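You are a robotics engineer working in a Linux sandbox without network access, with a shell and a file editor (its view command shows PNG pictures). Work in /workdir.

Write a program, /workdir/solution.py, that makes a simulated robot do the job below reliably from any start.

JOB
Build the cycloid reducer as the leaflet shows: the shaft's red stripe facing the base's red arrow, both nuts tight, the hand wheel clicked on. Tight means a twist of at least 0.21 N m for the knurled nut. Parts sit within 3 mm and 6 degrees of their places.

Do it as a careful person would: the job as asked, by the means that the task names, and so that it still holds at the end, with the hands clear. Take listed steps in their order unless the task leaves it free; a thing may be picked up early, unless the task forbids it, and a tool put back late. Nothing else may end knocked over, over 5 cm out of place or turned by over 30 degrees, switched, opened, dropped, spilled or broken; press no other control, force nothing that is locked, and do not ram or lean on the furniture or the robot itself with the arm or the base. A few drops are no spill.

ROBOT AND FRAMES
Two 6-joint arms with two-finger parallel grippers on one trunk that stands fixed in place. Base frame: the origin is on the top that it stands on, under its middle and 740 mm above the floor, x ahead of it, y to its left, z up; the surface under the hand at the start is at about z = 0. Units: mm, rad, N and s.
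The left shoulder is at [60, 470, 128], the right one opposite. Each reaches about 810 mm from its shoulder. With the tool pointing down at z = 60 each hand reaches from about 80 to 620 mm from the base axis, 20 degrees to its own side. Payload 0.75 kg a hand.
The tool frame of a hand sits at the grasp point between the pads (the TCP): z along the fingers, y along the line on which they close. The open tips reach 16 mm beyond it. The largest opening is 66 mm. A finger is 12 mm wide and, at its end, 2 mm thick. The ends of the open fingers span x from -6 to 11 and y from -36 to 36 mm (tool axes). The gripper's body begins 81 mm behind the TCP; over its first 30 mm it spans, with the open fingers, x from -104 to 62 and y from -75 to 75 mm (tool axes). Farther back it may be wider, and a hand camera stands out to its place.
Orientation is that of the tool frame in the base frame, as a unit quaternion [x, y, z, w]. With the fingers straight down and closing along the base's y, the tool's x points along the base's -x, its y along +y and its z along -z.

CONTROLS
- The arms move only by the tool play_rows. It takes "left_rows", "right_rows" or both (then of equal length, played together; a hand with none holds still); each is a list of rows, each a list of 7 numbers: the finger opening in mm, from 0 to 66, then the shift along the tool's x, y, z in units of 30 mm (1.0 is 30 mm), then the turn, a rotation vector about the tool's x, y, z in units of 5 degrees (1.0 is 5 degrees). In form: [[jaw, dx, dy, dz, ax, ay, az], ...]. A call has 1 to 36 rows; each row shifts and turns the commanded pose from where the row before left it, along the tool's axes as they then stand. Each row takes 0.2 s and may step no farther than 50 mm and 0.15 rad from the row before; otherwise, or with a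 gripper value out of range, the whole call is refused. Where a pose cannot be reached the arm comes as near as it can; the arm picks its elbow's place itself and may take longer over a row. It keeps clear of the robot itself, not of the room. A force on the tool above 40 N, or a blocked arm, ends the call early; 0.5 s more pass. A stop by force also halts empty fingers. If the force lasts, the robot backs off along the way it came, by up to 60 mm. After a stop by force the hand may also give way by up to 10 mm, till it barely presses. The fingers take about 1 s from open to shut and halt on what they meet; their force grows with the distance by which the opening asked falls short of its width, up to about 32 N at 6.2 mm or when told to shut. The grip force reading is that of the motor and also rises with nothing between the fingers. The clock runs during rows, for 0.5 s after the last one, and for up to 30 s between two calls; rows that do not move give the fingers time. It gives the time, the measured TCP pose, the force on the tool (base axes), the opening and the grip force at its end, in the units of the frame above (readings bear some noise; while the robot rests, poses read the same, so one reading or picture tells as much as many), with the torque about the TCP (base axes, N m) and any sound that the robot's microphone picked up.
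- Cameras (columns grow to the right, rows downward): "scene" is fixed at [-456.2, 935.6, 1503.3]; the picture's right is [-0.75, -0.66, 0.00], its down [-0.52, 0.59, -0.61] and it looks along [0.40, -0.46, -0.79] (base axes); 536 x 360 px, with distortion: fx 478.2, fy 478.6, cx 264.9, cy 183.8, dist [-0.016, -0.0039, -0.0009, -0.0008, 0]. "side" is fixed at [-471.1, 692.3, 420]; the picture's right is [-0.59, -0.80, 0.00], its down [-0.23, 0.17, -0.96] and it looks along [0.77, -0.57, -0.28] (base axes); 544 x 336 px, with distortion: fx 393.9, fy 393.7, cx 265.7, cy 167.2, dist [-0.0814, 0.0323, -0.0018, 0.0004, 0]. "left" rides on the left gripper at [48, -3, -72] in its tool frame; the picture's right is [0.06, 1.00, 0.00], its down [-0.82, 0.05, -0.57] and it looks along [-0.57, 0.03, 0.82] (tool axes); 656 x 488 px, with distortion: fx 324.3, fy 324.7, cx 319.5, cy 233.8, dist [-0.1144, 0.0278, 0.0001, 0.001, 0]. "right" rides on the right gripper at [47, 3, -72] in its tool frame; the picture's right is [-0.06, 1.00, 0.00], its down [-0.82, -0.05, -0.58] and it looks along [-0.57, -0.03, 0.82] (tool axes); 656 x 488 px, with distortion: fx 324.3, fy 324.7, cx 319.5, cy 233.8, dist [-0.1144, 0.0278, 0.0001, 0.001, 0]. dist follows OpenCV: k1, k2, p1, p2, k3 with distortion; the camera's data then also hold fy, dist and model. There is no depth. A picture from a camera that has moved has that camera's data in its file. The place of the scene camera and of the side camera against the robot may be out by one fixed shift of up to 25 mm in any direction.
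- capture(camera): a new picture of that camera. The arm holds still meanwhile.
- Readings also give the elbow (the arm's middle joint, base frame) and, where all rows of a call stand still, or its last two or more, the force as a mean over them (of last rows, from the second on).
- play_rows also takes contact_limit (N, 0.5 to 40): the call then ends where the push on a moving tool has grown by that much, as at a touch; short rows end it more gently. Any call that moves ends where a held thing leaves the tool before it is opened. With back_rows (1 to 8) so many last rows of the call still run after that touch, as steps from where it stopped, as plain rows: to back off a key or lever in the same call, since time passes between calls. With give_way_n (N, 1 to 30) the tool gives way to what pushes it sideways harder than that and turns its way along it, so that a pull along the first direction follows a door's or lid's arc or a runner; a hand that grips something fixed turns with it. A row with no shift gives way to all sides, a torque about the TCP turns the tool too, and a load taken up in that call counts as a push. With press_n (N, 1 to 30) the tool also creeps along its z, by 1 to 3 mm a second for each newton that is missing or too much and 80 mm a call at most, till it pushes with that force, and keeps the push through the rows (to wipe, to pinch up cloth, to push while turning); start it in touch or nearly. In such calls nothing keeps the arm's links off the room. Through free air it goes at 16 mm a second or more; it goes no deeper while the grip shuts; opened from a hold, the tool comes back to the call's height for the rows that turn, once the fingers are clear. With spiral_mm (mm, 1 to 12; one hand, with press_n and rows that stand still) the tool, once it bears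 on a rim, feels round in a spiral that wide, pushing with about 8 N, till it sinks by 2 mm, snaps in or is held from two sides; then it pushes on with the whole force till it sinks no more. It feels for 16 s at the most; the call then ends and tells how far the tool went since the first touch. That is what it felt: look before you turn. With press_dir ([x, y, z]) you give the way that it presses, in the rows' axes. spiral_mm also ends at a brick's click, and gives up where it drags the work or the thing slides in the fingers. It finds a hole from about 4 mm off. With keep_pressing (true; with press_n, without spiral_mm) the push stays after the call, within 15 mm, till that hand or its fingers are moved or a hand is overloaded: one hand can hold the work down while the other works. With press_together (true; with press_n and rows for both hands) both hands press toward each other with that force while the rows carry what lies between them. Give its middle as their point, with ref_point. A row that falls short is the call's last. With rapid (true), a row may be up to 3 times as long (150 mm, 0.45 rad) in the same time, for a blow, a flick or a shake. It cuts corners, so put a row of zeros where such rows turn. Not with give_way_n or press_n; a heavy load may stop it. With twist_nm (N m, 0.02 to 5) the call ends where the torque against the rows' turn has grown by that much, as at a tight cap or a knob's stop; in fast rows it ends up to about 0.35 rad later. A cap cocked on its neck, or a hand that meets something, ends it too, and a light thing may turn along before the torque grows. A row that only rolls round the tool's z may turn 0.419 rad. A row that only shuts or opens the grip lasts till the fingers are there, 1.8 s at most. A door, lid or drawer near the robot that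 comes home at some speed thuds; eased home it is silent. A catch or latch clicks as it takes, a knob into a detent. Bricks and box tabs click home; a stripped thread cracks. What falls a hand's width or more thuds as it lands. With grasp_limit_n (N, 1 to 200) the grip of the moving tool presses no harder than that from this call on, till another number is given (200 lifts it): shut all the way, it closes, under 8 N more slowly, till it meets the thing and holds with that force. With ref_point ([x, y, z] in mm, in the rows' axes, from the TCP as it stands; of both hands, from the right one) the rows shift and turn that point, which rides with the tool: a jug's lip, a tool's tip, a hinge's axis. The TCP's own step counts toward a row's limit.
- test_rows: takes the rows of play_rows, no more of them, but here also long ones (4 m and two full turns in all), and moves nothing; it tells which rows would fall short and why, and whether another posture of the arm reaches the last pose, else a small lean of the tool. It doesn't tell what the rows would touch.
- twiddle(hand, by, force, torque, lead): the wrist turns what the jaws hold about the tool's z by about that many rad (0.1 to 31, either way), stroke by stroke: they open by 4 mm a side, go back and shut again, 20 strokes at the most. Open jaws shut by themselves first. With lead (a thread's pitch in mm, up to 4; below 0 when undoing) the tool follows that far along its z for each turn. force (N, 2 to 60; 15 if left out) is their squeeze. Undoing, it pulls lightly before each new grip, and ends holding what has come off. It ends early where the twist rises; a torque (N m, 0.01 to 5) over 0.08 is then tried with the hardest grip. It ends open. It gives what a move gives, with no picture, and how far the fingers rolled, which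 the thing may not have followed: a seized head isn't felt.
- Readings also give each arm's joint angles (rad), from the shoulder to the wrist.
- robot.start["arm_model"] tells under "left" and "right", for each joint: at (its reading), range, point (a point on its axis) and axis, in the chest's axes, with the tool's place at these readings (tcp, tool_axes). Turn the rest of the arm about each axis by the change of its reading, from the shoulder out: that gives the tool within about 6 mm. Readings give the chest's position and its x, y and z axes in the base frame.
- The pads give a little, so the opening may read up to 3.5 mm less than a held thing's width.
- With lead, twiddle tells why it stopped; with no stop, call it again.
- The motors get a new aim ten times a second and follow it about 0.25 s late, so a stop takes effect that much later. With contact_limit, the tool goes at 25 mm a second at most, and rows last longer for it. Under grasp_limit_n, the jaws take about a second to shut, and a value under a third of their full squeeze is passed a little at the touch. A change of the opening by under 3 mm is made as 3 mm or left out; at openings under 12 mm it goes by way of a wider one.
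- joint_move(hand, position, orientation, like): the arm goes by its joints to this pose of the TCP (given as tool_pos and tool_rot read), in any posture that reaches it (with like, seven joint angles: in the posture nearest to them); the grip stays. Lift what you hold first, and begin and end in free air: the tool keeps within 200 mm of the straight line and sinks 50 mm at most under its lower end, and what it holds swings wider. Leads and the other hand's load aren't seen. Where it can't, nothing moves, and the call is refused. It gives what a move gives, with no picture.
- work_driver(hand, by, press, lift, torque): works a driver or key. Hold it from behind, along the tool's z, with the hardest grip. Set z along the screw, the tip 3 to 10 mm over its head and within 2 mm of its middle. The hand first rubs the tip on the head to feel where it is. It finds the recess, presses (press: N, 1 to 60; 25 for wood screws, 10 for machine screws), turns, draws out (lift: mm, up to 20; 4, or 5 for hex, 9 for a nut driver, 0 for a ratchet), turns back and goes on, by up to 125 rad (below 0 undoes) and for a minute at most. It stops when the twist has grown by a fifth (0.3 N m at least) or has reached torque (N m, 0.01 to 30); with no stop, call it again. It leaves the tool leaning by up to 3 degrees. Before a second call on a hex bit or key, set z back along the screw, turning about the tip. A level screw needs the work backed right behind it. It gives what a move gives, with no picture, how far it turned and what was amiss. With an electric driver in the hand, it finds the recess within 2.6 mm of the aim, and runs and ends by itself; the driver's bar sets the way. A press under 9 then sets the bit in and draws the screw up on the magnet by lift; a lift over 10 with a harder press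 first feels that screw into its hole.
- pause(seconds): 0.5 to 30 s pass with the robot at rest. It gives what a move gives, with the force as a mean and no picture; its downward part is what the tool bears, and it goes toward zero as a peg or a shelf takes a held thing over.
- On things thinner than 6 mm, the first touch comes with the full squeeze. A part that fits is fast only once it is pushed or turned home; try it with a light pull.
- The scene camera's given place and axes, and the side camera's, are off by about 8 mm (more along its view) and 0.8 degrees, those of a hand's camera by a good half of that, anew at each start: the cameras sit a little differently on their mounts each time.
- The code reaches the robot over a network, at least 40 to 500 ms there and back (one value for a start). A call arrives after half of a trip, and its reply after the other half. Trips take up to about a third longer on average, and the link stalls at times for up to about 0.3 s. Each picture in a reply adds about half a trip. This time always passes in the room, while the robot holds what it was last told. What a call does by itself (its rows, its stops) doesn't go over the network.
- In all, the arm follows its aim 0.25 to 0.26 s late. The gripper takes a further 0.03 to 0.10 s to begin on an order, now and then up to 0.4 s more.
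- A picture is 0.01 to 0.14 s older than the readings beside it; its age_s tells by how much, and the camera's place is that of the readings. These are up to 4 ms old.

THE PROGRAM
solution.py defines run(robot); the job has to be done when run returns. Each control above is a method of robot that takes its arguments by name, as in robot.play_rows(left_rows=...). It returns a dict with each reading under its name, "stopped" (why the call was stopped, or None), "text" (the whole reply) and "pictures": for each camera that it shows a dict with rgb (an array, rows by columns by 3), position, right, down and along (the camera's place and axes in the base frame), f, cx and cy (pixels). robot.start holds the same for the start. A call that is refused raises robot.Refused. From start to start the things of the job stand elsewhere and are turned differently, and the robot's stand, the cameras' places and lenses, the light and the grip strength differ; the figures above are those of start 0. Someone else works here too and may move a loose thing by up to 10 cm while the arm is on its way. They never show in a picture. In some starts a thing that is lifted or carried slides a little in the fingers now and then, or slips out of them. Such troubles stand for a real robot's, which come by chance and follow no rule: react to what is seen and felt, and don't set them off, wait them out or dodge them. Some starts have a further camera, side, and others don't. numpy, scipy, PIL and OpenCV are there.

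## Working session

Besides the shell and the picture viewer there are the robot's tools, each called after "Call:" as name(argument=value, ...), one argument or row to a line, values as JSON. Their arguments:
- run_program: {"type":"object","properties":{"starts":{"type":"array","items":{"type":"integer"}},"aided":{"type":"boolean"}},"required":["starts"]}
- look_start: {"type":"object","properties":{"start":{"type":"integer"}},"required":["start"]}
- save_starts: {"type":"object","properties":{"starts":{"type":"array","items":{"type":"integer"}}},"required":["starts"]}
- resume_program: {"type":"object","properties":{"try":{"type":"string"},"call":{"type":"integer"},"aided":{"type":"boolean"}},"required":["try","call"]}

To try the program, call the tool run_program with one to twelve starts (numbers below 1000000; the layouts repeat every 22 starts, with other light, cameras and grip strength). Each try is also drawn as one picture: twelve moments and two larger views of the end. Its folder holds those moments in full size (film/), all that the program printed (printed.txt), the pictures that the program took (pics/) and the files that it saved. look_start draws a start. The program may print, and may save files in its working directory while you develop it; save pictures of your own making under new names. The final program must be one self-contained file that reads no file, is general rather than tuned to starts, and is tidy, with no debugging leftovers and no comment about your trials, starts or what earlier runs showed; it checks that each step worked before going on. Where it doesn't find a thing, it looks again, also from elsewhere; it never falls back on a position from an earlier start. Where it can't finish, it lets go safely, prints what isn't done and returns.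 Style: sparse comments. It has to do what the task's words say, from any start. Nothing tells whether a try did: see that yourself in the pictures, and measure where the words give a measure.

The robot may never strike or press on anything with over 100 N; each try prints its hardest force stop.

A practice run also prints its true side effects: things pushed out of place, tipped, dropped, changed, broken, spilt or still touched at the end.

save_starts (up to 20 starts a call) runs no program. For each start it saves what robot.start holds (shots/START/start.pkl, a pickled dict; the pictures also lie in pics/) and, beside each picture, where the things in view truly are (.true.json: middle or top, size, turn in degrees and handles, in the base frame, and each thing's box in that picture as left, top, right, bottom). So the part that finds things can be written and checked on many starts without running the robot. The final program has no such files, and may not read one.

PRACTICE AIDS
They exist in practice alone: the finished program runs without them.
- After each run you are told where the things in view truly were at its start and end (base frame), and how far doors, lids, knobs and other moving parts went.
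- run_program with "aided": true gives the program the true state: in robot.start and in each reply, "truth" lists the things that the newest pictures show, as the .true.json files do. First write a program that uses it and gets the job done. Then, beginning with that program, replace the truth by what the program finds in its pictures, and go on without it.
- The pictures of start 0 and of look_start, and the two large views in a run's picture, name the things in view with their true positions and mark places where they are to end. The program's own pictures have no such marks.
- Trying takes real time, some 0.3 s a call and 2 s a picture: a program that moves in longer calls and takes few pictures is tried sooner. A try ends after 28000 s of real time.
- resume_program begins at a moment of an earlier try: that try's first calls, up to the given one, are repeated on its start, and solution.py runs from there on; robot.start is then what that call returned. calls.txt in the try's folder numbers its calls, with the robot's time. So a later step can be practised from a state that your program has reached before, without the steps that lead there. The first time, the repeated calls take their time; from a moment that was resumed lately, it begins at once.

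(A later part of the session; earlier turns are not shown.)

```bash
cd /workdir; cat src/41_spot.py src/50_plan.py
```

```text
def colour_masks(view):
    u, v, light = np.moveaxis(tints(view), 2, 0)
    red = (u < -0.9) & (v > -0.3)
    grey = (u < -0.24) & (abs(v) < 0.22) & ~red
    plate = view.plate & grey
    if plate.any():
        plate &= light < np.median(light[plate]) + 0.35
    grey, table = grey & ~plate, plate | (np.hypot(u, v) < 0.25)
    masks = dict(red=red, yellow=(v < -0.25) & (u < -0.05), green=(v < -0.25) & (u >= -0.05), blue=(v > 0.2) & ~red,
                 grey=grey, dark=grey & (light < 0.25), white=grey & (light > 0.1), steel=grey | red, table=table)
    return {name: mask & (view.hidden == 0) for name, mask in masks.items()}


def seeds(view, mask, kind, z):
    """Places where a patch of a part's colour and size lies at the height z."""
    if kind is BAR:
        middle, merit = find_rectangle(view, np.where(view.plate, 2.0 * mask - 1, foreign(view)).astype(np.float32), 188, 40, 20)
        return [middle[:2, 3]] if merit > 0.9 else []
    laid, grid = plan_view(view, mask.astype(np.float32), z, 2.5)
    size = kind.radius / 2.5
    dense = cv2.GaussianBlur(laid, (0, 0), 0.7 * size)
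    if kind is TUBE:
        labels, count = ndimage.label(dense > 0.3)
        return [grid[labels == i][:, :2].mean(0) for i in range(1, count + 1)]
    merit = dense - cv2.GaussianBlur(laid, (0, 0), 1.5 * size)
    return grid[(merit == ndimage.maximum_filter(merit, int(size) * 2 + 1)) & (merit > 0.22 * kind.share)][:, :2]


def table_around(view, masks, kind, pose, gap):
    """The share of bare table on a band round a part."""
    def grown(by):
        return view.silhouette(kind.shape.solids + (0, 0, by, 0, 0), pose) > 0
    band = grown(gap + 5) & ~grown(gap) & (view.hidden == 0)
    return masks["table"][band].mean() if band.any() else 0


def redness(view, pose):
    """From 0 to 1: how red the picture is where a shaft at this pose shows its marks."""
    marks = SHAFT_MARKS[unhidden(SHAFT_MARKS, apply(inv(pose), view.camera[:3, 3]), SHAFT.shape.solids)]
    uv = view.pixels(apply(pose, marks))
    col, row = np.round(uv[view.shows(uv)]).astype(int).T
    return (np.clip((-tints(view)[row, col, 0] - 0.45) / 0.3, 0, 1).sum() + 0.3) / (len(col) + 1)


def fit_upright(view, kind, guess):
    """A part's fit near a place, whichever way it is turned."""
    reach = float(np.clip(1500 / norm(guess[:3, 3] - view.camera[:3, 3]), 4, 10))
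    spread, reaches = (6, 6, 1, 0, 0, 10 if kind.symmetry else 0), (reach, 4, 3, 2, 2)
    if kind is SHAFT:
        cam = view.search(SHAFT_CAM, guess, (6, 6, 1, 0, 0, 0), nearby(4), 0.8, reaches).pose
        fits = [view.fit(kind.shape, cam @ frame(R=rz(a)) @ frame((0, THROW, 0)), (2, 2, 1, 0, 0, 8), (3, 2, 2)) for a in YAWS]
        return max(fits, key=lambda f: f.score + 0.5 * redness(view, f.pose))
    if kind.symmetry:
        turns = np.radians(np.arange(0, 360 / kind.symmetry, 10.3))
        guess = max((view.fit(kind.shape, guess @ frame(R=rz(a)), spread, reaches[:4]) for a in turns), key=lambda f: f.score).pose
    return view.search(kind.shape, guess, spread, nearby(min(4, kind.radius / 3)), 0.8, reaches)


def agreement(view, masks, kind, pose):
    """From 0 to 1: how well a part at this pose accounts for a patch on the table."""
    body = (view.silhouette(kind.shape.solids, pose) > 0) & (view.hidden == 0)
    around = view.silhouette(kind.shape.solids + (0, 0, 8, -8, 8), pose) > 0
    return (body & ~masks["table"]).sum() / ((body | around & masks[kind.colour]).sum() + 1)


def lay_on_patch(view, masks, kind, guess, rest):
    """The poses near a place, one in each quarter turn, in which a part lying as in `rest` best covers its colour."""
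    evidence = np.select([masks[kind.colour], masks["table"], view.hidden == 0], [1, -1, 0.2])
    moves = np.vstack([np.diag((1, 1, 45 / kind.height ** 0.7)) * s for s in (1, -1)])

    def pose(x):
        return guess @ twist((*x[:2], 0, 0, 0, x[2])) @ rest

    def covered(x):
        return evidence[view.silhouette(kind.shape.solids, pose(x)) > 0].sum()

    def climb(x):
        for step in (4, 2, 1):
            for _ in range(5):
                x, before = max([x, *(x + step * moves)], key=covered), x
                if x is before:
                    break
        return x

    return [pose(climb(max((np.array([0, 0, a + b]) for b in range(0, 90, 10)), key=covered))) for a in range(0, 360, 90)]


def fit_loosely(view, kind, pose):
    """A part's fit near a pose, free to lean."""
    middle = frame((0, 0, kind.middle))
    spread = (3, 3, 8, 10, 5, 5) if kind in (BAR, DISC) else (3, 3, 3, 10, 10, 0)
    fit = view.fit(Posed(kind.whole, inv(middle)), pose @ middle, spread, (7, 5, 4, 3, 2, 2))
    return Fit(fit.pose @ inv(middle), fit.x, fit.score)


def fit_stray(view, masks, kind, guess):
    """A part's fit near a place, however it lies. The shiny shaft's pose goes by its patch; its few edges only vouch for it."""
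    rests = [kind.laid(ry(math.radians(lean)) @ rz(i * math.pi / 2)) for i, lean in enumerate(kind.leans)]
    poses = [pose for rest in rests for pose in lay_on_patch(view, masks, kind, guess, rest)]
    fits = [fit_loosely(view, kind, pose) for pose in poses]
    if kind is SHAFT:
        vouched = min(0.9, 1.8 * max(fit.score for fit in fits))
        fits = [Fit(pose, None, vouched) for pose in poses]
    fits += [fit_loosely(view, kind, fit_upright(view, kind, shifted(guess, z=z)).pose) for z in ((0, 10, 25) if kind is BAR else (0,))]
    return max((Fit(fit.pose, None, fit.score * agreement(view, masks, kind, fit.pose) ** 0.5) for fit in fits), key=lambda f: f.score)


def judge(view, masks, kind, pose):
    """From 0 to 1: how well colour and surroundings speak for this part at this pose."""
    shown = (view.silhouette(kind.shape.solids, pose) > 0) & (view.hidden == 0)
    in_sight = view.shows(view.pixels(apply(pose, kind.shape.fixed[:, :3]))).mean()
    if in_sight < 0.6 or not shown.any() or (kind.colour != "blue" and masks["blue"][shown].mean() > 0.12):
        return 0
    merit = min(1, masks[kind.colour][shown].mean() / kind.share) * min(1, in_sight / 0.85)
    if kind is SHAFT and pose[2, 2] > 0.9:
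        merit *= min(1, 0.5 + redness(view, pose))
    return merit * min(1, table_around(view, masks, kind, pose, 8 if kind is BAR else 2) / 0.6)


def guesses(view, masks, kind, levels, expected):
    """Where a part may be, on the `levels` of each place; with `expected`, only near that place."""
    places = list(seeds(view, masks[kind.colour], kind, kind.middle))
    if expected is not None:
        places = [at for at in places if norm(at - expected) < 20] + [expected]
    for guess in (frame((*at, level)) for at in places for level in levels(at)):
        way = guess[:3, 3] - view.camera[:3, 3]
        steep = norm(way[:2]) < -1.4 * way[2] or norm(way) < 200
        if norm(way) < 580 and steep and table_around(view, masks, kind, guess, 8) > 0.3:
            yield guess


def spot_parts(view, kinds, expected=None):
    """The upright parts of these kinds that a picture shows on the table."""
    masks = colour_masks(view)
    fits = [(kind, fit_upright(view, kind, guess)) for kind in kinds
            for guess in guesses(view, masks, kind, lambda at: {kind.level, 0}, expected)]
    spots = [Part(kind, fit.pose, fit.score * judge(view, masks, kind, fit.pose)) for kind, fit in fits]
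    return [spot for spot in spots if spot.merit > 0.45]


def spot_strays(view, kind, levels, expected=None):
    """The parts of this kind that a picture shows in any pose."""
    masks = colour_masks(view)
    if kind is BEARING:
        masks["blue"] |= masks["grey"]  # on its rim it shows only steel
    fits = [fit_stray(view, masks, kind, guess) for guess in guesses(view, masks, kind, levels, expected)]
    spots = [Part(kind, fit.pose, fit.score * judge(view, masks, kind, fit.pose)) for fit in fits]
    return [spot for spot in spots if spot.merit > 0.45]


def find_leaflet(views):
    """Upright cylinders that hold the leaning leaflet: found by the white strip whose foot borders on the table."""
    xs, ys = np.arange(400, 720, 5), np.arange(-600, 600, 5)
    grid = np.dstack([*np.meshgrid(xs, ys), np.zeros((len(ys), len(xs)))]).reshape(-1, 3)
    white, table = np.zeros((2, len(grid)), bool)
    for view in views:
        uv = view.pixels(grid)
        shown = view.shows(uv) & (apply(inv(view.camera), grid)[:, 2] > 100)
        col, row = np.round(uv[shown]).astype(int).T
        white[shown] |= colour_masks(view)["white"][row, col]
        table[shown] |= foreign(view)[row, col] < -0.9
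    shape = (len(ys), len(xs))
    labels, count = ndimage.label(ndimage.binary_opening(
        ndimage.binary_closing(white.reshape(shape), iterations=3) & ~table.reshape(shape), iterations=2))
    if count == 0:
        return np.zeros((0, 5))
    sheet = labels == np.bincount(labels.ravel())[1:].argmax() + 1
    y, x = ys[sheet.any(1)], xs[sheet.argmax(1)][sheet.any(1)]
    pairs = [(i, j) for i in range(0, len(y), 3) for j in range(i + 8, len(y), 3)]
    slopes = [(i, (x[j] - x[i]) / (y[j] - y[i])) for i, j in pairs]
    straight = [(abs(x - x[i] - s * (y - y[i])) < 9) for i, s in slopes if abs(s) < 0.8]
    if not straight:
        return np.zeros((0, 5))
    foot = max(straight, key=np.sum)
    slope, offset = np.polyfit(y[foot], x[foot], 1)
    back = np.array([1, -slope]) / math.hypot(1, slope)
    return np.array([(*((offset + slope * t, t) + back * d), 20, 0, 1.45 * (d - 5))
                     for t in np.arange(y[foot].min() + 5, y[foot].max() + 10, 20) for d in range(20, 190, 20)])


# ---------------------------------------------------------------- planning

PAD = 12.0
SHAFT_TOP = 104.0
TILTS = np.radians([0, 10, -10, 20, -20, 30, -30, 40, -40])
YAWS = np.radians(np.arange(0, 360, 15))
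RELAY = 25.0
NEVER = 1000.0
POLE = np.array([(0, 0, 50, 50), (0, 0, 40, 95), (-12, 0, 28, 140), (-35, 0, 28, 400), (-70, 0, 28, 600)], float)


def hand_points(gap):
    """Points on the gripper's hull, in the tool frame."""
    points = []
    for z in (16, 11, 4, -5, -18, -33, -49, -65, -81):
        back = 16 - z
        for x in np.linspace(-4 - 0.31 * back, 10 + 0.19 * back, 3 + back // 25):
            for y in np.linspace(min(0.1 * back, 5), 2.5 + 0.43 * back, 2 + back // 30):
                points += [(x, gap / 2 + y, z), (x, -gap / 2 - y, z)]
    points += itertools.product((-32, -11, 11, 32), range(-75, 76, 15), (-81,))
    points += itertools.product((-104, -86, -68, -50), (-30, -10, 10, 30), (-81, -125))
    points += itertools.product((36, 49, 62), (-16, 0, 16), (-58, -86))
    points += itertools.product((-35, 0, 35), (-40, 40), (-120, -160, -200))
    return np.array(points, float)


def clearance(X, obstacles):
    near = obstacles[norm(obstacles[:, :2] - X[:, :2].mean(0), axis=1) < obstacles[:, 2] + 200]
    beside = np.hypot(X[:, :1] - near[:, 0], X[:, 1:2] - near[:, 1]) - near[:, 2]
    above = X[:, 2:] - near[:, 3]
    return np.where((beside > 0) & (above > 0), np.hypot(beside, above), np.maximum(beside, above)).min(initial=60)


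def grasp_pose(kind, foot, yaw, tilt):
    """The tool's pose round an upright part."""
    R = downward(yaw, tilt)
    at = foot + (0, 0, kind.grip + 16 - PAD + 6 * abs(math.sin(tilt)))
    return frame(at - R @ (0 if kind is NUT else 3, 0, PAD), R)


def stray_grasp(kind, pose, yaw, tilt):
    """The tool's pose round a part that lies anyhow."""
    R, at = downward(yaw, tilt), apply(pose, (0, 0, max(kind.grip + 4, 0.62 * kind.height)))
    floor = max(0, apply(pose, kind.hull)[:, 2].min())
    return frame((*at[:2], max(at[2], floor + 7 + 3 * abs(tilt))) - R @ (3, 0, PAD), R)


def pose_cost(arm, T, hull, obstacles, rise):
    """How awkward a tool pose is that must be reached from `rise` above."""
    X = apply(T, hull)
    over_table = (X[:, 2] + np.where(hull[:, 2] > 0, 5, -2)).min()
    slack = min(arm.slack(T), arm.slack(shifted(T, z=rise)))
    if over_table < 0.5 or slack < 0:
        return NEVER
    q = arm.joints(T)
    room = min(clearance(X, obstacles), over_table)
    if room < 0.5:
        return NEVER
    stretch = max(0, 0.75 - arm.joints(shifted(T, z=rise))[2])
    limits = 15 * stretch + 300 * max(0, 0.04 - slack) + 4 * max(0, abs(q[5]) - 2.6)
    room = min(room, 3 + clearance(apply(arm.fk(q), hull), POLE))  # the robot guards its pole by the pose that it reads
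    return max(0, 9 - room) ** 2 / 4 + limits + 0.3 * abs(q[5]) + abs(q[3])


class Seat:
    """Where a part belongs, in the base's frame. Coming down, its foot passes `top` and may catch at each of `gates`."""

    def __init__(self, kind, at, z, gates, top=None, turn=0.0):
        self.kind, self.pose, self.z = kind, frame((*at, z), rz(turn)), z
        self.gates, self.top = gates, top or gates[0]


def seats():
    """The leaflet's steps in their order."""
    return [[Seat(BEARING, (0, 0), 14, [19.5])],
            [Seat(SHAFT, (0, 0), 16, [32])],
            [Seat(ROLLER, at, 32, [49.5]) for at in PINS],
            [Seat(BUSH, CAM, 35, [59.5], SHAFT_TOP)],
            [Seat(DISC, CAM, 35, [59, 50], SHAFT_TOP, -math.pi / 2)],
            [Seat(TUBE, at, 14, [88]) for at in STUDS],
            [Seat(BAR, (0, 0), 62, [88], SHAFT_TOP)],
            [Seat(GUIDE, (0, 0), 62, [SHAFT_TOP, 72])],
            [Seat(NUT, at, 72, [88]) for at in STUDS],
            [Seat(WHEEL, (0, 0), 90, [SHAFT_TOP])]]


class Move:
    """One way to carry a part: the arm, and the tool's yaw and tilt where it takes the part."""

    def __init__(self, cost=NEVER, arm=None, yaw=0.0, tilt=0.0):
        self.cost, self.arm, self.yaw, self.tilt = cost, arm, yaw, tilt


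class Planner:
    """Weighs grasps against the obstacles as they stand now."""

    def __init__(self, job):
        self.job, self.known = job, {}

    def cost(self, arm, kind, foot, yaw, tilt, rise, without=None, opening=14):
        key = (arm, kind, *foot, round(wrap(yaw), 2), tilt, rise, without)
            if (kind, opening) not in self.known:
                self.known[kind, opening] = hand_points(kind.width + opening)
            if without not in self.known:
                self.known[without] = self.job.obstacles(without)
            self.known[key] = pose_cost(arm, grasp_pose(kind, foot, yaw, tilt), self.known[kind, opening],
                                        self.known[without], rise)

    def picks(self, arm, part, tilt):
        yaws = heading(part.pose) + np.array([0, math.pi]) if part.kind is BAR else YAWS
        for yaw in yaws:
            cost = self.cost(arm, part.kind, part.pose[:3, 3], yaw, tilt, part.kind.height - part.kind.grip + 8, part)
            if cost < NEVER:
                yield cost + 20 * abs(tilt) + part.failures(arm, downward(yaw, tilt)), yaw

    def put(self, arm, part, goal, rise, yaw, tilt, symmetry):
        """The least cost of setting down a part that was taken at this yaw."""
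        yaws = YAWS
        if symmetry:
            yaws = yaw - heading(part.pose) + heading(goal) + 2 * math.pi / symmetry * np.arange(symmetry)
        return min(self.cost(arm, part.kind, goal[:3, 3], y, tilt, rise, part, 6) for y in yaws)

    def direct(self, part, goal, rise, tilts, symmetry, arms=None):
        best = Move()
        for tilt, arm in itertools.product(tilts, arms or self.job.arms):
            if best.cost < 20 * abs(tilt):
                break
            for cost, yaw in sorted(self.picks(arm, part, tilt)):
                if cost > best.cost:
                    break
                cost += self.put(arm, part, goal, rise, yaw, tilt, symmetry)
                if cost < best.cost:
                    best = Move(cost, arm, yaw, tilt)
                if not symmetry:
                    break
        return best

    def to_seat(self, part, seat):
        goal, rise = self.job.base @ seat.pose, seat.top + 12 - seat.z
        tilts = {NUT: TILTS[:1], BAR: TILTS[:7], SHAFT: TILTS[:7]}.get(part.kind, TILTS[:5])
        best = self.direct(part, goal, rise, tilts, part.kind.symmetry)
        if part.kind is SHAFT and best.cost > 8:
            unturned = self.direct(part, goal, rise, tilts, 0)
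            best = unturned if unturned.cost + 5 < best.cost else best
        return best

    def relay(self, part, seat):
        """A move to a free place on the table from which the part can go straight to its seat."""
        places, room = self.job.free_places(part)
        far = np.max([norm(places - arm.shoulder[:2], axis=1) for arm in self.job.arms], axis=0)
        merit = np.minimum(room, 45) - 0.25 * np.maximum(far - 520, 0) - 0.02 * norm(places - part.at, axis=1)
        best = (NEVER, None, None)
        for place in places[np.argsort(-merit)][room[np.argsort(-merit)] > 15][:40:2]:
            goal = frame((*place, 0), part.pose[:3, :3])
            move = self.direct(part, goal, 20, TILTS, 2 * (part.kind is BAR))
            if move.cost < best[0]:
                home, part.pose = part.pose, goal
                total = move.cost + self.to_seat(part, seat).cost
                part.pose = home
                best = min(best, (total, move, goal), key=lambda b: b[0])
            if best[0] < 12:
                break
        return best

    def rescue(self, part, arms):
        """How to stand a stray part on the table, or else to lay it where that can be done.

        Gives the arm, the grasp, the part's pose as grasped, and the place and pose to put it down in.
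        """
        kind, hull, vain = part.kind, hand_points(part.kind.width + 12), sum(arm is None for arm, _ in part.tried) - 1
        obstacles = self.job.obstacles(part) - (0, 0, 2 * vain, vain)  # with each vain try the fingers may come nearer
        poses = [part.pose] + [part.pose @ frame((0, 0, kind.height), ry(math.pi))] * (kind.leans is EITHER_END)
        yaws = azimuth(part.pose[:2, 0 if kind is BAR else 2]) + np.array([0, math.pi])
        if kind is not BAR and abs(part.pose[2, 2]) > 0.96:
            yaws = YAWS[::2]
        side, best = math.radians(100 if kind is SHAFT else 90), (NEVER, None)
        for arm in arms:
            places = self.job.roomy_places(arm, Part(kind, levelled(part.pose)), part.at)[:12:4]
            for pose, yaw, tilt in itertools.product(poses, yaws, np.radians(sorted(range(-55, 56, 5), key=abs))):
                grasp, axes = stray_grasp(kind, pose, yaw, tilt), rz(-yaw) @ pose[:3, :3]
                cost = pose_cost(arm, grasp, hull, obstacles, 35) + part.failures(arm, grasp[:3, :3])
                for lean, place in itertools.product((0, side, -side) if kind.leans else (0,), places):
                    extra = 100 * (lean != 0) + 50 * (lean != 0 and part.lean < 120)
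                    if cost + extra < best[0] - 3:
                        rest = kind.laid(ry(lean - math.atan2(axes[0, 2], axes[2, 2])) @ axes) if lean else frame()
                        tool = rest @ inv(pose) @ grasp
                        turns = (0, math.pi) if kind is BAR else YAWS
                        put = min(pose_cost(arm, place @ frame(R=rz(a)) @ tool, hull, obstacles, 20) for a in turns)
                        best = min(best, (cost + extra + put, (arm, grasp, pose, place, rest)), key=lambda b: b[0])
        note("rescue", round(best[0], 1), part.lean, part.at)
        if best[1] is None:
            raise Trouble(f"the {kind.name} can't be taken where it lies")
        return best[1]
```

```bash
cd /workdir; cat src/60_cell.py src/70_hold.py
```

```text
# ---------------------------------------------------------------- the workplace

# Where the left hand looks over the table from: x, y, yaw and tilt. The right hand's are mirrored.
SURVEY = [(270, 130, -90, -25), (170, 260, -100, -20), (370, 280, -80, -25), (300, 500, -90, -25), (300, 430, 60, -25)]
EVERYWHERE = [np.array([x, y], float) for x in (360, 90) for y in range(-560, 561, 160)]
GREYS = (BEARING, SHAFT, BUSH, BAR, NUT, STAND, REST)
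ARM_FOOT = [(102, 12), (101, 128), (97, 190), (70, 400)]
PLATE_COLUMNS = [(x, y, 14, 0, 13) for x in range(-88, 89, 16) for y in range(-66, 55, 15)] + [(0, 0, 21, 0, 19)]


class Cell:
    """The arms, what stands on the table, and the ways between."""

    def __init__(self, robot):
        self.robot = robot
        self.arms = [Arm(robot, "left"), Arm(robot, "right")]
        self.base, self.shape, self.sightings = None, bare_base(), []
        self.loose, self.built, self.refuted, self.looks, self.surveyed = [], [], [], 0, False
        self.fixed = np.vstack([POLE, *((*arm.shoulder[:2], *column) for arm in self.arms for column in ARM_FOOT)])

    def obstacles(self, without=None):
        """Columns for all that stands on the table, apart from one part and what it rests on."""
        ignored = REST if without is not None and without.kind is BAR else None
        rows = [self.fixed, *(part.columns() for part in self.loose if part is not without and part.kind is not ignored)]
        if self.base is not None:
            rows.append(columns(np.vstack([self.shape.solids, PLATE_COLUMNS]), self.base))
        return np.vstack(rows)

    def free_places(self, part):
        """Places on the table, and the room that a part would have round it at each."""
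        obstacles = self.obstacles(part if part.kind is not BAR else None)
        places = np.array(list(itertools.product(range(100, 461, 20), range(-500, 501, 20))), float)
        return places, np.min([(norm(places[:, None] + own[:2] - part.at - obstacles[:, :2], axis=2) - obstacles[:, 2]).min(1) - own[2]
                               for own in part.columns()], axis=0)

    def roomy_places(self, arm, part, near):
        """Poses on the table to put an upright part down in, the best first."""
        places, room = self.free_places(part)
        far = norm(places - arm.shoulder[:2], axis=1)
        merit = np.minimum(room, 45) - 0.05 * norm(places - near, axis=1) - np.maximum(abs(far - 400) - 110, 0)
        return [frame((*at, 0), part.pose[:3, :3]) for at in places[np.argsort(-merit)]]

    @staticmethod
    def sidesteps(arm, T):
        """Steps that may come before a swing: none, away from the arm's own foot or the pole, or to a short radius."""
        from_pole, from_foot = T[:2, 3], T[:2, 3] - arm.shoulder[:2]
        to_radius = from_foot * (265 / norm(from_foot) - 1)
        away = to_radius if norm(from_foot) < 265 else from_pole * max(0, 240 / norm(from_pole) - 1)
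        return np.zeros(2), away, to_radius

    def route(self, arm, goal, jaw, load):
        """The poses up, and those across and down to the goal, no higher than the obstacles call for."""
        obstacles, start = self.obstacles(), arm.pose
        hull = np.vstack([hand_points(gap) for gap in {arm.jaw, jaw}] + ([] if load is None else [load]))

        def room(poses):
            return min(clearance(apply(T, hull), obstacles) for T in poses)

        def straight(A, B, step=30):
            return [arm.eased(T) for T in between(A, B, step)] if norm(A[:3, 3] - B[:3, 3]) > 1 else []

        best = (-math.inf,)
        for height, step in sorted(itertools.product(range(65, 270, 15), range(3)), key=lambda c: c[0] + 50 * c[1]):
            A, B = (shifted(T, z=max(0, height - apply(T, hull)[:, 2].min())) for T in (start, goal))
            A2, B2 = (shifted(T, *self.sidesteps(arm, T)[step]) for T in (A, B))
            across = straight(A, A2) + arm.arc(A2, B2) + straight(B2, B)
            spare = room(across) - max(min(18, room([A, B]) - 2), 8 if height < 110 else 1)
            if spare > best[0] + 1 or spare > 0:
                best = (spare, A, across, B)
            if spare > 0:
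                break
        _, A, across, B = best
        up = straight(start, A, 20)
        return up + up[-1:], across + straight(B, goal, 20)

    def go(self, arm, goal, jaw=None, load=None):
        up, onward = self.route(arm, goal, arm.jaw if jaw is None else jaw, load)
        if not arm.follow(up + onward, jaw, jaw_after=len(up)):
            note("STOP", arm.reply["text"])
            raise Trouble(f"the {arm.name} arm was stopped on its way: {arm.reply['stopped'] or 'out of reach'}")

    def park(self, arm):
        if arm.pose[1, 3] * arm.side < 480 or arm.pose[2, 3] < 200:
            self.go(arm, frame((*(arm.shoulder[:2] + polar(250, 0.3 * arm.side)), 240), downward(0.3 * arm.side)), OPEN)

    def travel(self, arm, goal, jaw=None, load=None):
        self.park(self.arms[1 - self.arms.index(arm)])
        self.go(arm, arm.eased(goal), jaw, load)

    def look(self, arm):
        view = arm.look()
        if arm.gap > 60 and len(arm.mount_fits) < 7:
            arm.check_mount(view)
        return view.hide_fingers()

    def nearer_arm(self, at):
        return min(self.arms, key=lambda arm: norm(at - arm.shoulder[:2]))

    def look_at(self, arm, at, height=250, roll=0.0, jaw=OPEN, load=None):
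        """A picture of a place on the table from above."""
        way = at - arm.shoulder[:2]
        waist = arm.side * np.clip(arm.side * azimuth(way), -1.25, 0.6)
        stand = arm.shoulder[:2] + polar(np.clip(norm(way), 250, 430), waist)
        stand[0] = min(stand[0], 400)
        R = tipped(at - stand, math.atan2(norm(at - stand), height + 80)) @ downward(waist + roll, -0.3)
        self.travel(arm, frame((*stand, height), R), jaw, load)
        return self.look(arm)

    def survey(self):
        views = []
        for arm in self.arms:
            for x, y, yaw, tilt in SURVEY:
                self.travel(arm, frame((x, y * arm.side, 280), downward(*np.radians([yaw * arm.side, tilt]))), OPEN)
                views.append(self.look(arm))
                self.note_base(views[-1])
            if self.sightings:
                views += [self.view_base(arm, 0, 70), self.view_base(arm, 1.2 * arm.side, 40)]
        for at in itertools.product((260, 400, 120), (0, 180, -180)):
            if self.base is None and self.note_base(self.look_at(self.nearer_arm(at), np.array(at), 280)):
                views += [self.view_base(arm, roll * arm.side, 60) for arm in self.arms for roll in (0, 1.2)]
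        if self.base is None:
            raise Trouble("the base was not found")
        self.fixed = np.vstack([self.fixed, find_leaflet(views)[:, [0, 1, 2, 4]]])
        self.take_stock([spot for view in views for spot in spot_parts(view, KINDS)])
        self.surveyed = True
        self.search(KINDS[:-1], EVERYWHERE)

    def note_base(self, view):
        fit = find_base(view, self.shape)
        if fit:
            self.sightings.append(Sighting(view, fit))
            self.base = calibrate(self.arms, self.sightings)
        return fit

    def view_base(self, arm, roll, back):
        yaw = azimuth(self.base[:2, 3] - arm.shoulder[:2]) + roll
        self.travel(arm, frame((*(self.base[:2, 3] - polar(back, yaw)), 170), downward(yaw)), OPEN)
        view = self.look(arm)
        fit = view.search(self.shape, self.base, (8, 8, 8, 2, 2, 2), nearby(5), 0.7)
        if fit.score > 0.6:
            self.sightings.append(Sighting(view, view.fit(self.shape, fit.pose, (9, 9, 9, 3, 3, 3), (3, 2, 2))))
            self.base = calibrate(self.arms, self.sightings)
        return view

    def find_base_again(self, arm, load=None):
        for roll in (0, 1.2, -1.2):
            fit = find_base(self.look_at(arm, self.base[:2, 3], 250, roll, None, load), self.shape)
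            if fit:
                note("base again", untwist(inv(self.base) @ fit.pose), fit.score)
                self.base = levelled(fit.pose)
                return
        raise Trouble("the base is not where it was")

    def lacking(self, kind):
        return kind.count - sum(thing.kind is kind for thing in self.loose + self.built)

    def is_free(self, at, without=None):
        taken = self.obstacles(without)
        return -130 < at[0] < 640 and abs(at[1]) < 720 and (norm(taken[:, :2] - at, axis=1) > taken[:, 2] + 5).all()

    def take_stock(self, spots):
        for spot in sorted(spots, key=lambda s: -s.merit):
            if spot.merit > 0.55 and self.lacking(spot.kind) > 0 and self.is_free(spot.at, spot):
                self.loose.append(spot)
                note("found", spot.kind.name, spot.at, spot.merit, "lean", spot.lean)

    def strays(self, view, kind, expected=None):
        """Parts of this kind in any pose, on the table or on other things, apart from the ones known."""
        taken = self.obstacles(expected)
        taken = taken[taken[:, 2] > 12]

        def levels(at):
            level = taken[norm(taken[:, :2] - at, axis=1) < taken[:, 2] - 2, 3].max(initial=0.5) - 0.5
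            doubted = expected is None and sum(norm(at - place) < 20 for place in self.refuted) > 1
            return [level] * int(level < 50 and not doubted and -130 < at[0] < 640 and abs(at[1]) < 720)

        known = [(p.kind, p.pose) for p in self.loose if p is not expected] + [(s.kind, self.base @ s.pose) for s in self.built]
        known += [(REST, levelled(pose)) for other, pose in known if other is BAR and 6 < pose[2, 3] < 18]
        for other, pose in known:
            if other.colour == kind.colour or other in GREYS and kind in GREYS:
                view.hide(other.shape.solids, pose)
        if kind in GREYS:
            view.hide(bare_base().solids, self.base)
        view.plate = view.silhouette(np.array(PLATE_COLUMNS) + (0, 0, 3, 0, 0), self.base) > 0
        return sorted(spot_strays(view, kind, levels, expected and expected.at), key=lambda s: -s.merit)

    def search(self, kinds, places):
        """Looks at one place after another, each time from another side, while parts of these kinds are missing."""
        for at in places:
            if any(self.lacking(kind) for kind in kinds):
                self.looks += 1
                view = self.look_at(self.nearer_arm(at), at, roll=(1.3, 0, -1.3)[self.looks % 3])
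                self.take_stock(spot_parts(view, [kind for kind in kinds if self.lacking(kind)]))
                if len(kinds) == 1 and self.lacking(kinds[0]):
                    self.loose += self.strays(view, kinds[0])[:1]
                    note("stray?", self.loose[-1].kind.name, self.loose[-1].at, self.loose[-1].merit, "lean", self.loose[-1].lean)

# ---------------------------------------------------------------- a part in the hand

HOVER = 5.5
TIGHT = 0.35


class Hold:
    """A part between the fingers.

    `held` is its pose in the tool's frame, `rest` the one it would be put on the table in, and `base` is the base's
    pose as this hand last saw it.
    """

    def __init__(self, cell, arm, part, held):
        self.cell, self.arm, self.part, self.kind, self.held = cell, arm, part, part.kind, held
        self.base, self.seat, self.seated, self.rest = cell.base, None, None, frame()
        self.width, self.snaps = arm.gap, arm.snaps

    @property
    def pose(self):
        return self.arm.pose @ self.held

    @property
    def load(self):
        return apply(self.held, self.kind.hull)

    def gone(self):
        return self.arm.gap < self.width - 5

    def best_turn(self, goal, rise, symmetry):
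        """Of the equal turns of a goal, the one that suits the arm best, and its cost."""
        turns = np.linspace(0, 2 * math.pi, symmetry or 72, endpoint=False)
        hull, obstacles = hand_points(self.kind.width + 6), self.cell.obstacles()
        poses = [shifted(goal, z=3) @ frame(R=rz(a)) @ self.rest @ inv(self.held) for a in turns]
        costs = [pose_cost(self.arm, T, hull, obstacles, rise) + 2 * (self.kind is NUT) * self.arm.joints(T)[5] for T in poses]
        return turns[np.argmin(costs)], min(costs)

    def sight_part(self, view):
        """Finds the part in the fingers, also where it has slid or swung."""
        kind, axis = self.kind, self.held[:3, 2]
        across = np.cross((0, 1, 0), axis) / norm(np.cross((0, 1, 0), axis))
        pads = frame(apply(self.held, (0, 0, kind.grip + 4)), np.c_[across, np.cross(axis, across), axis])
        shape = Posed(kind.shape if axis[2] < -0.8 else kind.whole, inv(pads) @ self.held)
        spin = {SHAFT: 5, DISC: 4, BAR: 0.8}.get(kind, 0)
        fit = view.search(shape, view.tool @ pads, (1.5, 0.6, 1.5, 0.8, 3, spin), nearby(1.5)[:5], 0.75, (8, 5, 3, 2, 2))
        if fit.score < 0.65:
            slides = sorted(itertools.product(range(-8, 21, 4), range(-18, 19, 6)), key=lambda s: abs(s[0]) + abs(s[1]))
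            slid = view.search(shape, view.tool @ pads, (4, 0.6, 10, 0.8, 12, spin),
                               [(0, 0, z, 0, swing, 0) for z, swing in slides], 0.8, (8, 5, 3, 2, 2))
            fit = slid if slid.score > fit.score + 0.12 else fit
        note("  held", fit.x, round(fit.score, 2), fit.count)
        if fit.score > 0.35:
            self.held = inv(view.tool) @ fit.pose @ shape.T
        view.hide(kind.shape.solids, view.tool @ self.held)

    def sight(self):
        """From one picture: the part's pose in the fingers and the base's. False if the base isn't there."""
        if self.gone():
            raise Trouble(f"the {self.kind.name} slipped out of the fingers")
        return self.observe()

    def observe(self):
        view = self.cell.look(self.arm)
        self.sight_part(view)
        fit = view.search(self.cell.shape, self.base, (3, 3, 1, 0.5, 0.5, 1), nearby(4), 0.55, (8, 5, 3, 2, 2))
        note("  base", fit.x, round(fit.score, 2), fit.count)
        if fit.score > 0.35:
            self.base = fit.pose
        note("  foot", self.foot(), self.arm.reply[self.arm.name + "_force"])
        return fit.score > 0.35

    def tool(self, z, aside=(0, 0), turn=0.0):
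        """The tool's pose that has the part's foot at this height over its seat."""
        at = frame((*(self.seated[:2, 3] + aside), z), self.seated[:3, :3] @ rz(turn))
        return self.base @ at @ inv(self.held)

    def foot(self):
        return (inv(self.base) @ self.pose)[:3, 3] - (*self.seated[:2, 3], 0)

    def hover(self, gate, aside=(0, 0), within=0.55):
        """Comes to rest a little above a gate, right over it."""
        arm, point, goal = self.arm, self.held[:3, 3], self.tool(gate, aside)
        arm.glide(arm.true_pose(arm.swung(arm.joints(goal), point, apply(goal, point)[2] + HOVER)), 6)
        arm.settle(goal, point, within, HOVER, 3, 0.3 if self.kind in (DISC, BAR) else 1, 5)

    def line_up(self, seat):
        """Brings the part to just over its first gate."""
        arm, cell = self.arm, self.cell
        for _ in range(3):
            self.base, rise = cell.base, seat.top + 8 - seat.z
            turn, cost = self.best_turn(self.base @ seat.pose, rise, self.kind.symmetry)
            if cost >= NEVER and self.kind is SHAFT:
                turn, cost = self.best_turn(self.base @ seat.pose, rise, 0)
            if cost >= NEVER:
                raise Trouble(f"the {self.kind.name} can't be put in as it is held")
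            self.seat, self.seated = seat, seat.pose @ frame(R=rz(turn))
            on_axis = -seat.pose[:2, 3] * (seat.top > seat.gates[0])
            cell.travel(arm, self.tool(seat.top + 14, on_axis), load=self.load)
            if self.sight():
                break
            cell.find_base_again(arm, self.load)
        else:
            raise Trouble("the base can't be seen from over its seat")
        if norm(untwist(inv(cell.base) @ self.base)[[0, 1, 5]]) > 3:
            cell.base = levelled(self.base)
        if seat.top > seat.gates[0]:
            self.hover(seat.top, on_axis, 1.5)
            arm.glide(self.tool(seat.gates[0] + 9, on_axis))
            self.sight()
        note("  lined up", self.foot(), "cost", round(cost, 1))

    def lower(self, gate, floor):
        """Takes the part down through a gate, till the picture shows it past."""
        for attempt in range(6):
            self.hover(gate)
            self.arm.dip(self.held[:3, 3], self.base[2, 3] + max(gate - 7, floor - 3))
            self.sight()
            if self.foot()[2] > gate - 3.2 and attempt % 2 == 0:
                note("  BLOCKED at", gate)
                self.arm.press(4, spiral_mm=4)
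                note("  spiral", self.arm.reply["text"][-300:])
                self.sight()
            if self.foot()[2] < gate - 3.2:
                return
            note("  STILL BLOCKED at", gate)
            self.arm.glide(shifted(self.arm.pose, z=HOVER))
            self.sight()
        raise Trouble(f"the {self.kind.name} won't go in")

    def release(self, by=7):
        above_tips = apply(self.pose, self.kind.hull)[:, 2].max() - apply(self.arm.pose, (0, 0, 16))[2]
        self.arm.release(min(OPEN, self.kind.width + by), above_tips + 12)

    def put_in(self, seat):
        for push in (2.5, 6):
            if self.foot()[2] > seat.z + 1.2:
                self.arm.glide(self.tool(seat.z - push), 4)
                self.sight()
        if self.foot()[2] > seat.z + 3:
            note("  HIGH")
            self.arm.press(8, spiral_mm=2)
            self.sight()
        if self.foot()[2] > seat.z + 3.5:
            raise Trouble(f"the {self.kind.name} sticks above its seat")
        self.release()
        return True

    def roll_range(self):
        """The ends of the last joint's free travel from where it stands."""
        arm, hull, rolls = self.arm, hand_points(36), np.arange(-2.75, 2.76, 0.25)
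        here = abs(rolls - arm.q[5]).argmin()
        free = [clearance(apply(arm.true_pose(np.r_[arm.q[:5], a]), hull), self.cell.fixed) > 4 or a == rolls[here] for a in rolls]
        stretches = ndimage.label(free)[0]
        return rolls[stretches == stretches[here]][[0, -1]]

    def on_stud(self, height):
        """Takes the nut to be on its stud, wherever the fingers have got to."""
        self.held = inv(self.arm.pose) @ self.base @ frame((*self.seated[:2, 3], height))

    def regrip(self, roll, height):
        """Opens round the nut and rolls back, the fingertips at this height."""
        arm = self.arm

        def centre(within):
            tips = frame(apply(self.base, (*self.seated[:2, 3], height)), downward(heading(arm.pose) + math.pi))
            arm.settle(tips @ frame((0, 0, -16)), within=within, height=within + 1, yaw=5, tries=2)

        arm.grip(36)
        centre(2.5)
        arm.roll(roll, 0.4, 36)
        centre(1.5)

    def tighten(self, end):
        """Turns on by small steps till the twist is reached, fails to come or the fingers slip; gives the twist read."""
        arm, torques = self.arm, [0]
        while torques[-1] < TIGHT and arm.gap > self.width - 1.5 and arm.q[5] < end and len(torques) < 5 + 40 * max(torques):
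            arm.roll((arm.q if arm.lost else arm.aim)[5] + 0.03, 0.1, 0)
            torques.append(arm.torque)
        note("  tighten", torques, arm.gap)
        return max(torques)

    def screw_on(self, seat):
        arm, heights, stop_at = self.arm, [self.foot()[2]], 0.16
        first, last = self.roll_range()
        arm.glide(self.tool(heights[0] - 2))
        while len(heights) < 7 or heights[-7] - heights[-1] > 0.3 * (last - first):
            near = heights[-1] < seat.z + 2.7
            ran = arm.roll(last - 0.25, 0.09 if near else 0.4, 0, twist_nm=stop_at if near else 0.3)
            note("  stroke", ran, arm.q[5], arm.torque, arm.gap, arm.reply.get("heard"))
            self.on_stud(heights[-1] - 1)
            if not self.gone():
                self.observe()
            heights.append(np.clip(self.foot()[2], heights[-1] - 3, heights[-1] + 1))
            if (not ran or arm.torque > 0.15) and heights[-1] < seat.z + 3.5:
                if self.tighten(last + 0.1) > 0.28:
                    arm.grip(36)
                    self.release(8)
                    return True
                stop_at = min(stop_at + 0.03, 0.25)
            self.regrip(first, seat.z + 7)
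            if heights[-1] > seat.z + 6 and heights[-2] - heights[-1] < 0.4:
                arm.grip(0)
                arm.glide(shifted(arm.pose, z=-3))
        arm.grip(0)
        self.on_stud(heights[-1])
        if heights[-1] > seat.z + 7:
            raise Trouble("the nut's thread does not catch")
        self.release(8)
        return False

    def click_on(self, seat):
        """Presses the wheel down in the fingers; if that makes no snap, presses on its top with the fingertips."""
        arm, snaps = self.arm, self.snaps
        arm.glide(self.tool(self.foot()[2]))
        for force in (10, 20, 30):
            if arm.snaps == snaps and self.tool(seat.z)[2, 3] - arm.pose[2, 3] < 5:
                arm.press(force, 6)
                note("  press", force, arm.reply[arm.name + "_force"], arm.reply.get("heard"), self.foot())
        self.sight()
        self.release()
        if arm.snaps > snaps:
            return True
        top = frame(apply(self.base, (0, 0, seat.z + WHEEL.height)), arm.pose[:3, :3]) @ frame((0, 0, -16))
        for rows in (0, 5, 8):
            arm.glide(shifted(top, z=8), jaw=0)
            arm.settle(top, above=8, height=4)
            arm.press(30, 10)
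            if rows and arm.snaps == snaps:
                arm.shove(rows)
            note("  push", rows, arm.reply[arm.name + "_force"], arm.reply.get("heard"), arm.pose[:3, 3] - top[:3, 3])
            arm.glide(shifted(arm.pose, z=15))
            if arm.snaps > snaps:
                return True
        return False

    def landed(self):
        """Where a part that was lost over its seat has come to rest on its way in; None if it isn't there."""
        if self.seated is None or norm(self.foot()[:2]) > 12:
            return None
        heights = np.arange(0, self.foot()[2] - self.seat.z + 4, 3)
        self.cell.travel(self.arm, self.tool(max(self.foot()[2], self.seat.top) + 30), OPEN)
        view, kind = self.cell.look(self.arm), self.kind
        self.base = view.search(self.cell.shape, self.base, (3, 3, 1, 0.5, 0.5, 1), nearby(4), 0.55, (8, 5, 3, 2, 2)).pose
        fit = view.search(kind.shape, self.base @ self.seated, (1, 1, 30, 2, 2, 8 if kind.symmetry else 0),
                          [(0, 0, z, 0, 0, 0) for z in heights], 0.85, (5, 3, 2, 2))
        body = (view.silhouette(kind.shape.solids, fit.pose) > 0) & (view.hidden == 0)
        coloured = colour_masks(view)[kind.colour][body].sum() > 0.6 * kind.share * body.sum()
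        note("  landed", fit.x, fit.score, coloured)
        return fit.pose if fit.score > 0.5 and coloured else None

    def install(self, seat):
        """Fits the part and lets go; False if it is in place but could not be made fast."""
        self.line_up(seat)
        for gate in seat.gates:
            self.lower(gate, seat.z)
        return {NUT: self.screw_on, WHEEL: self.click_on}.get(self.kind, self.put_in)(seat)
```

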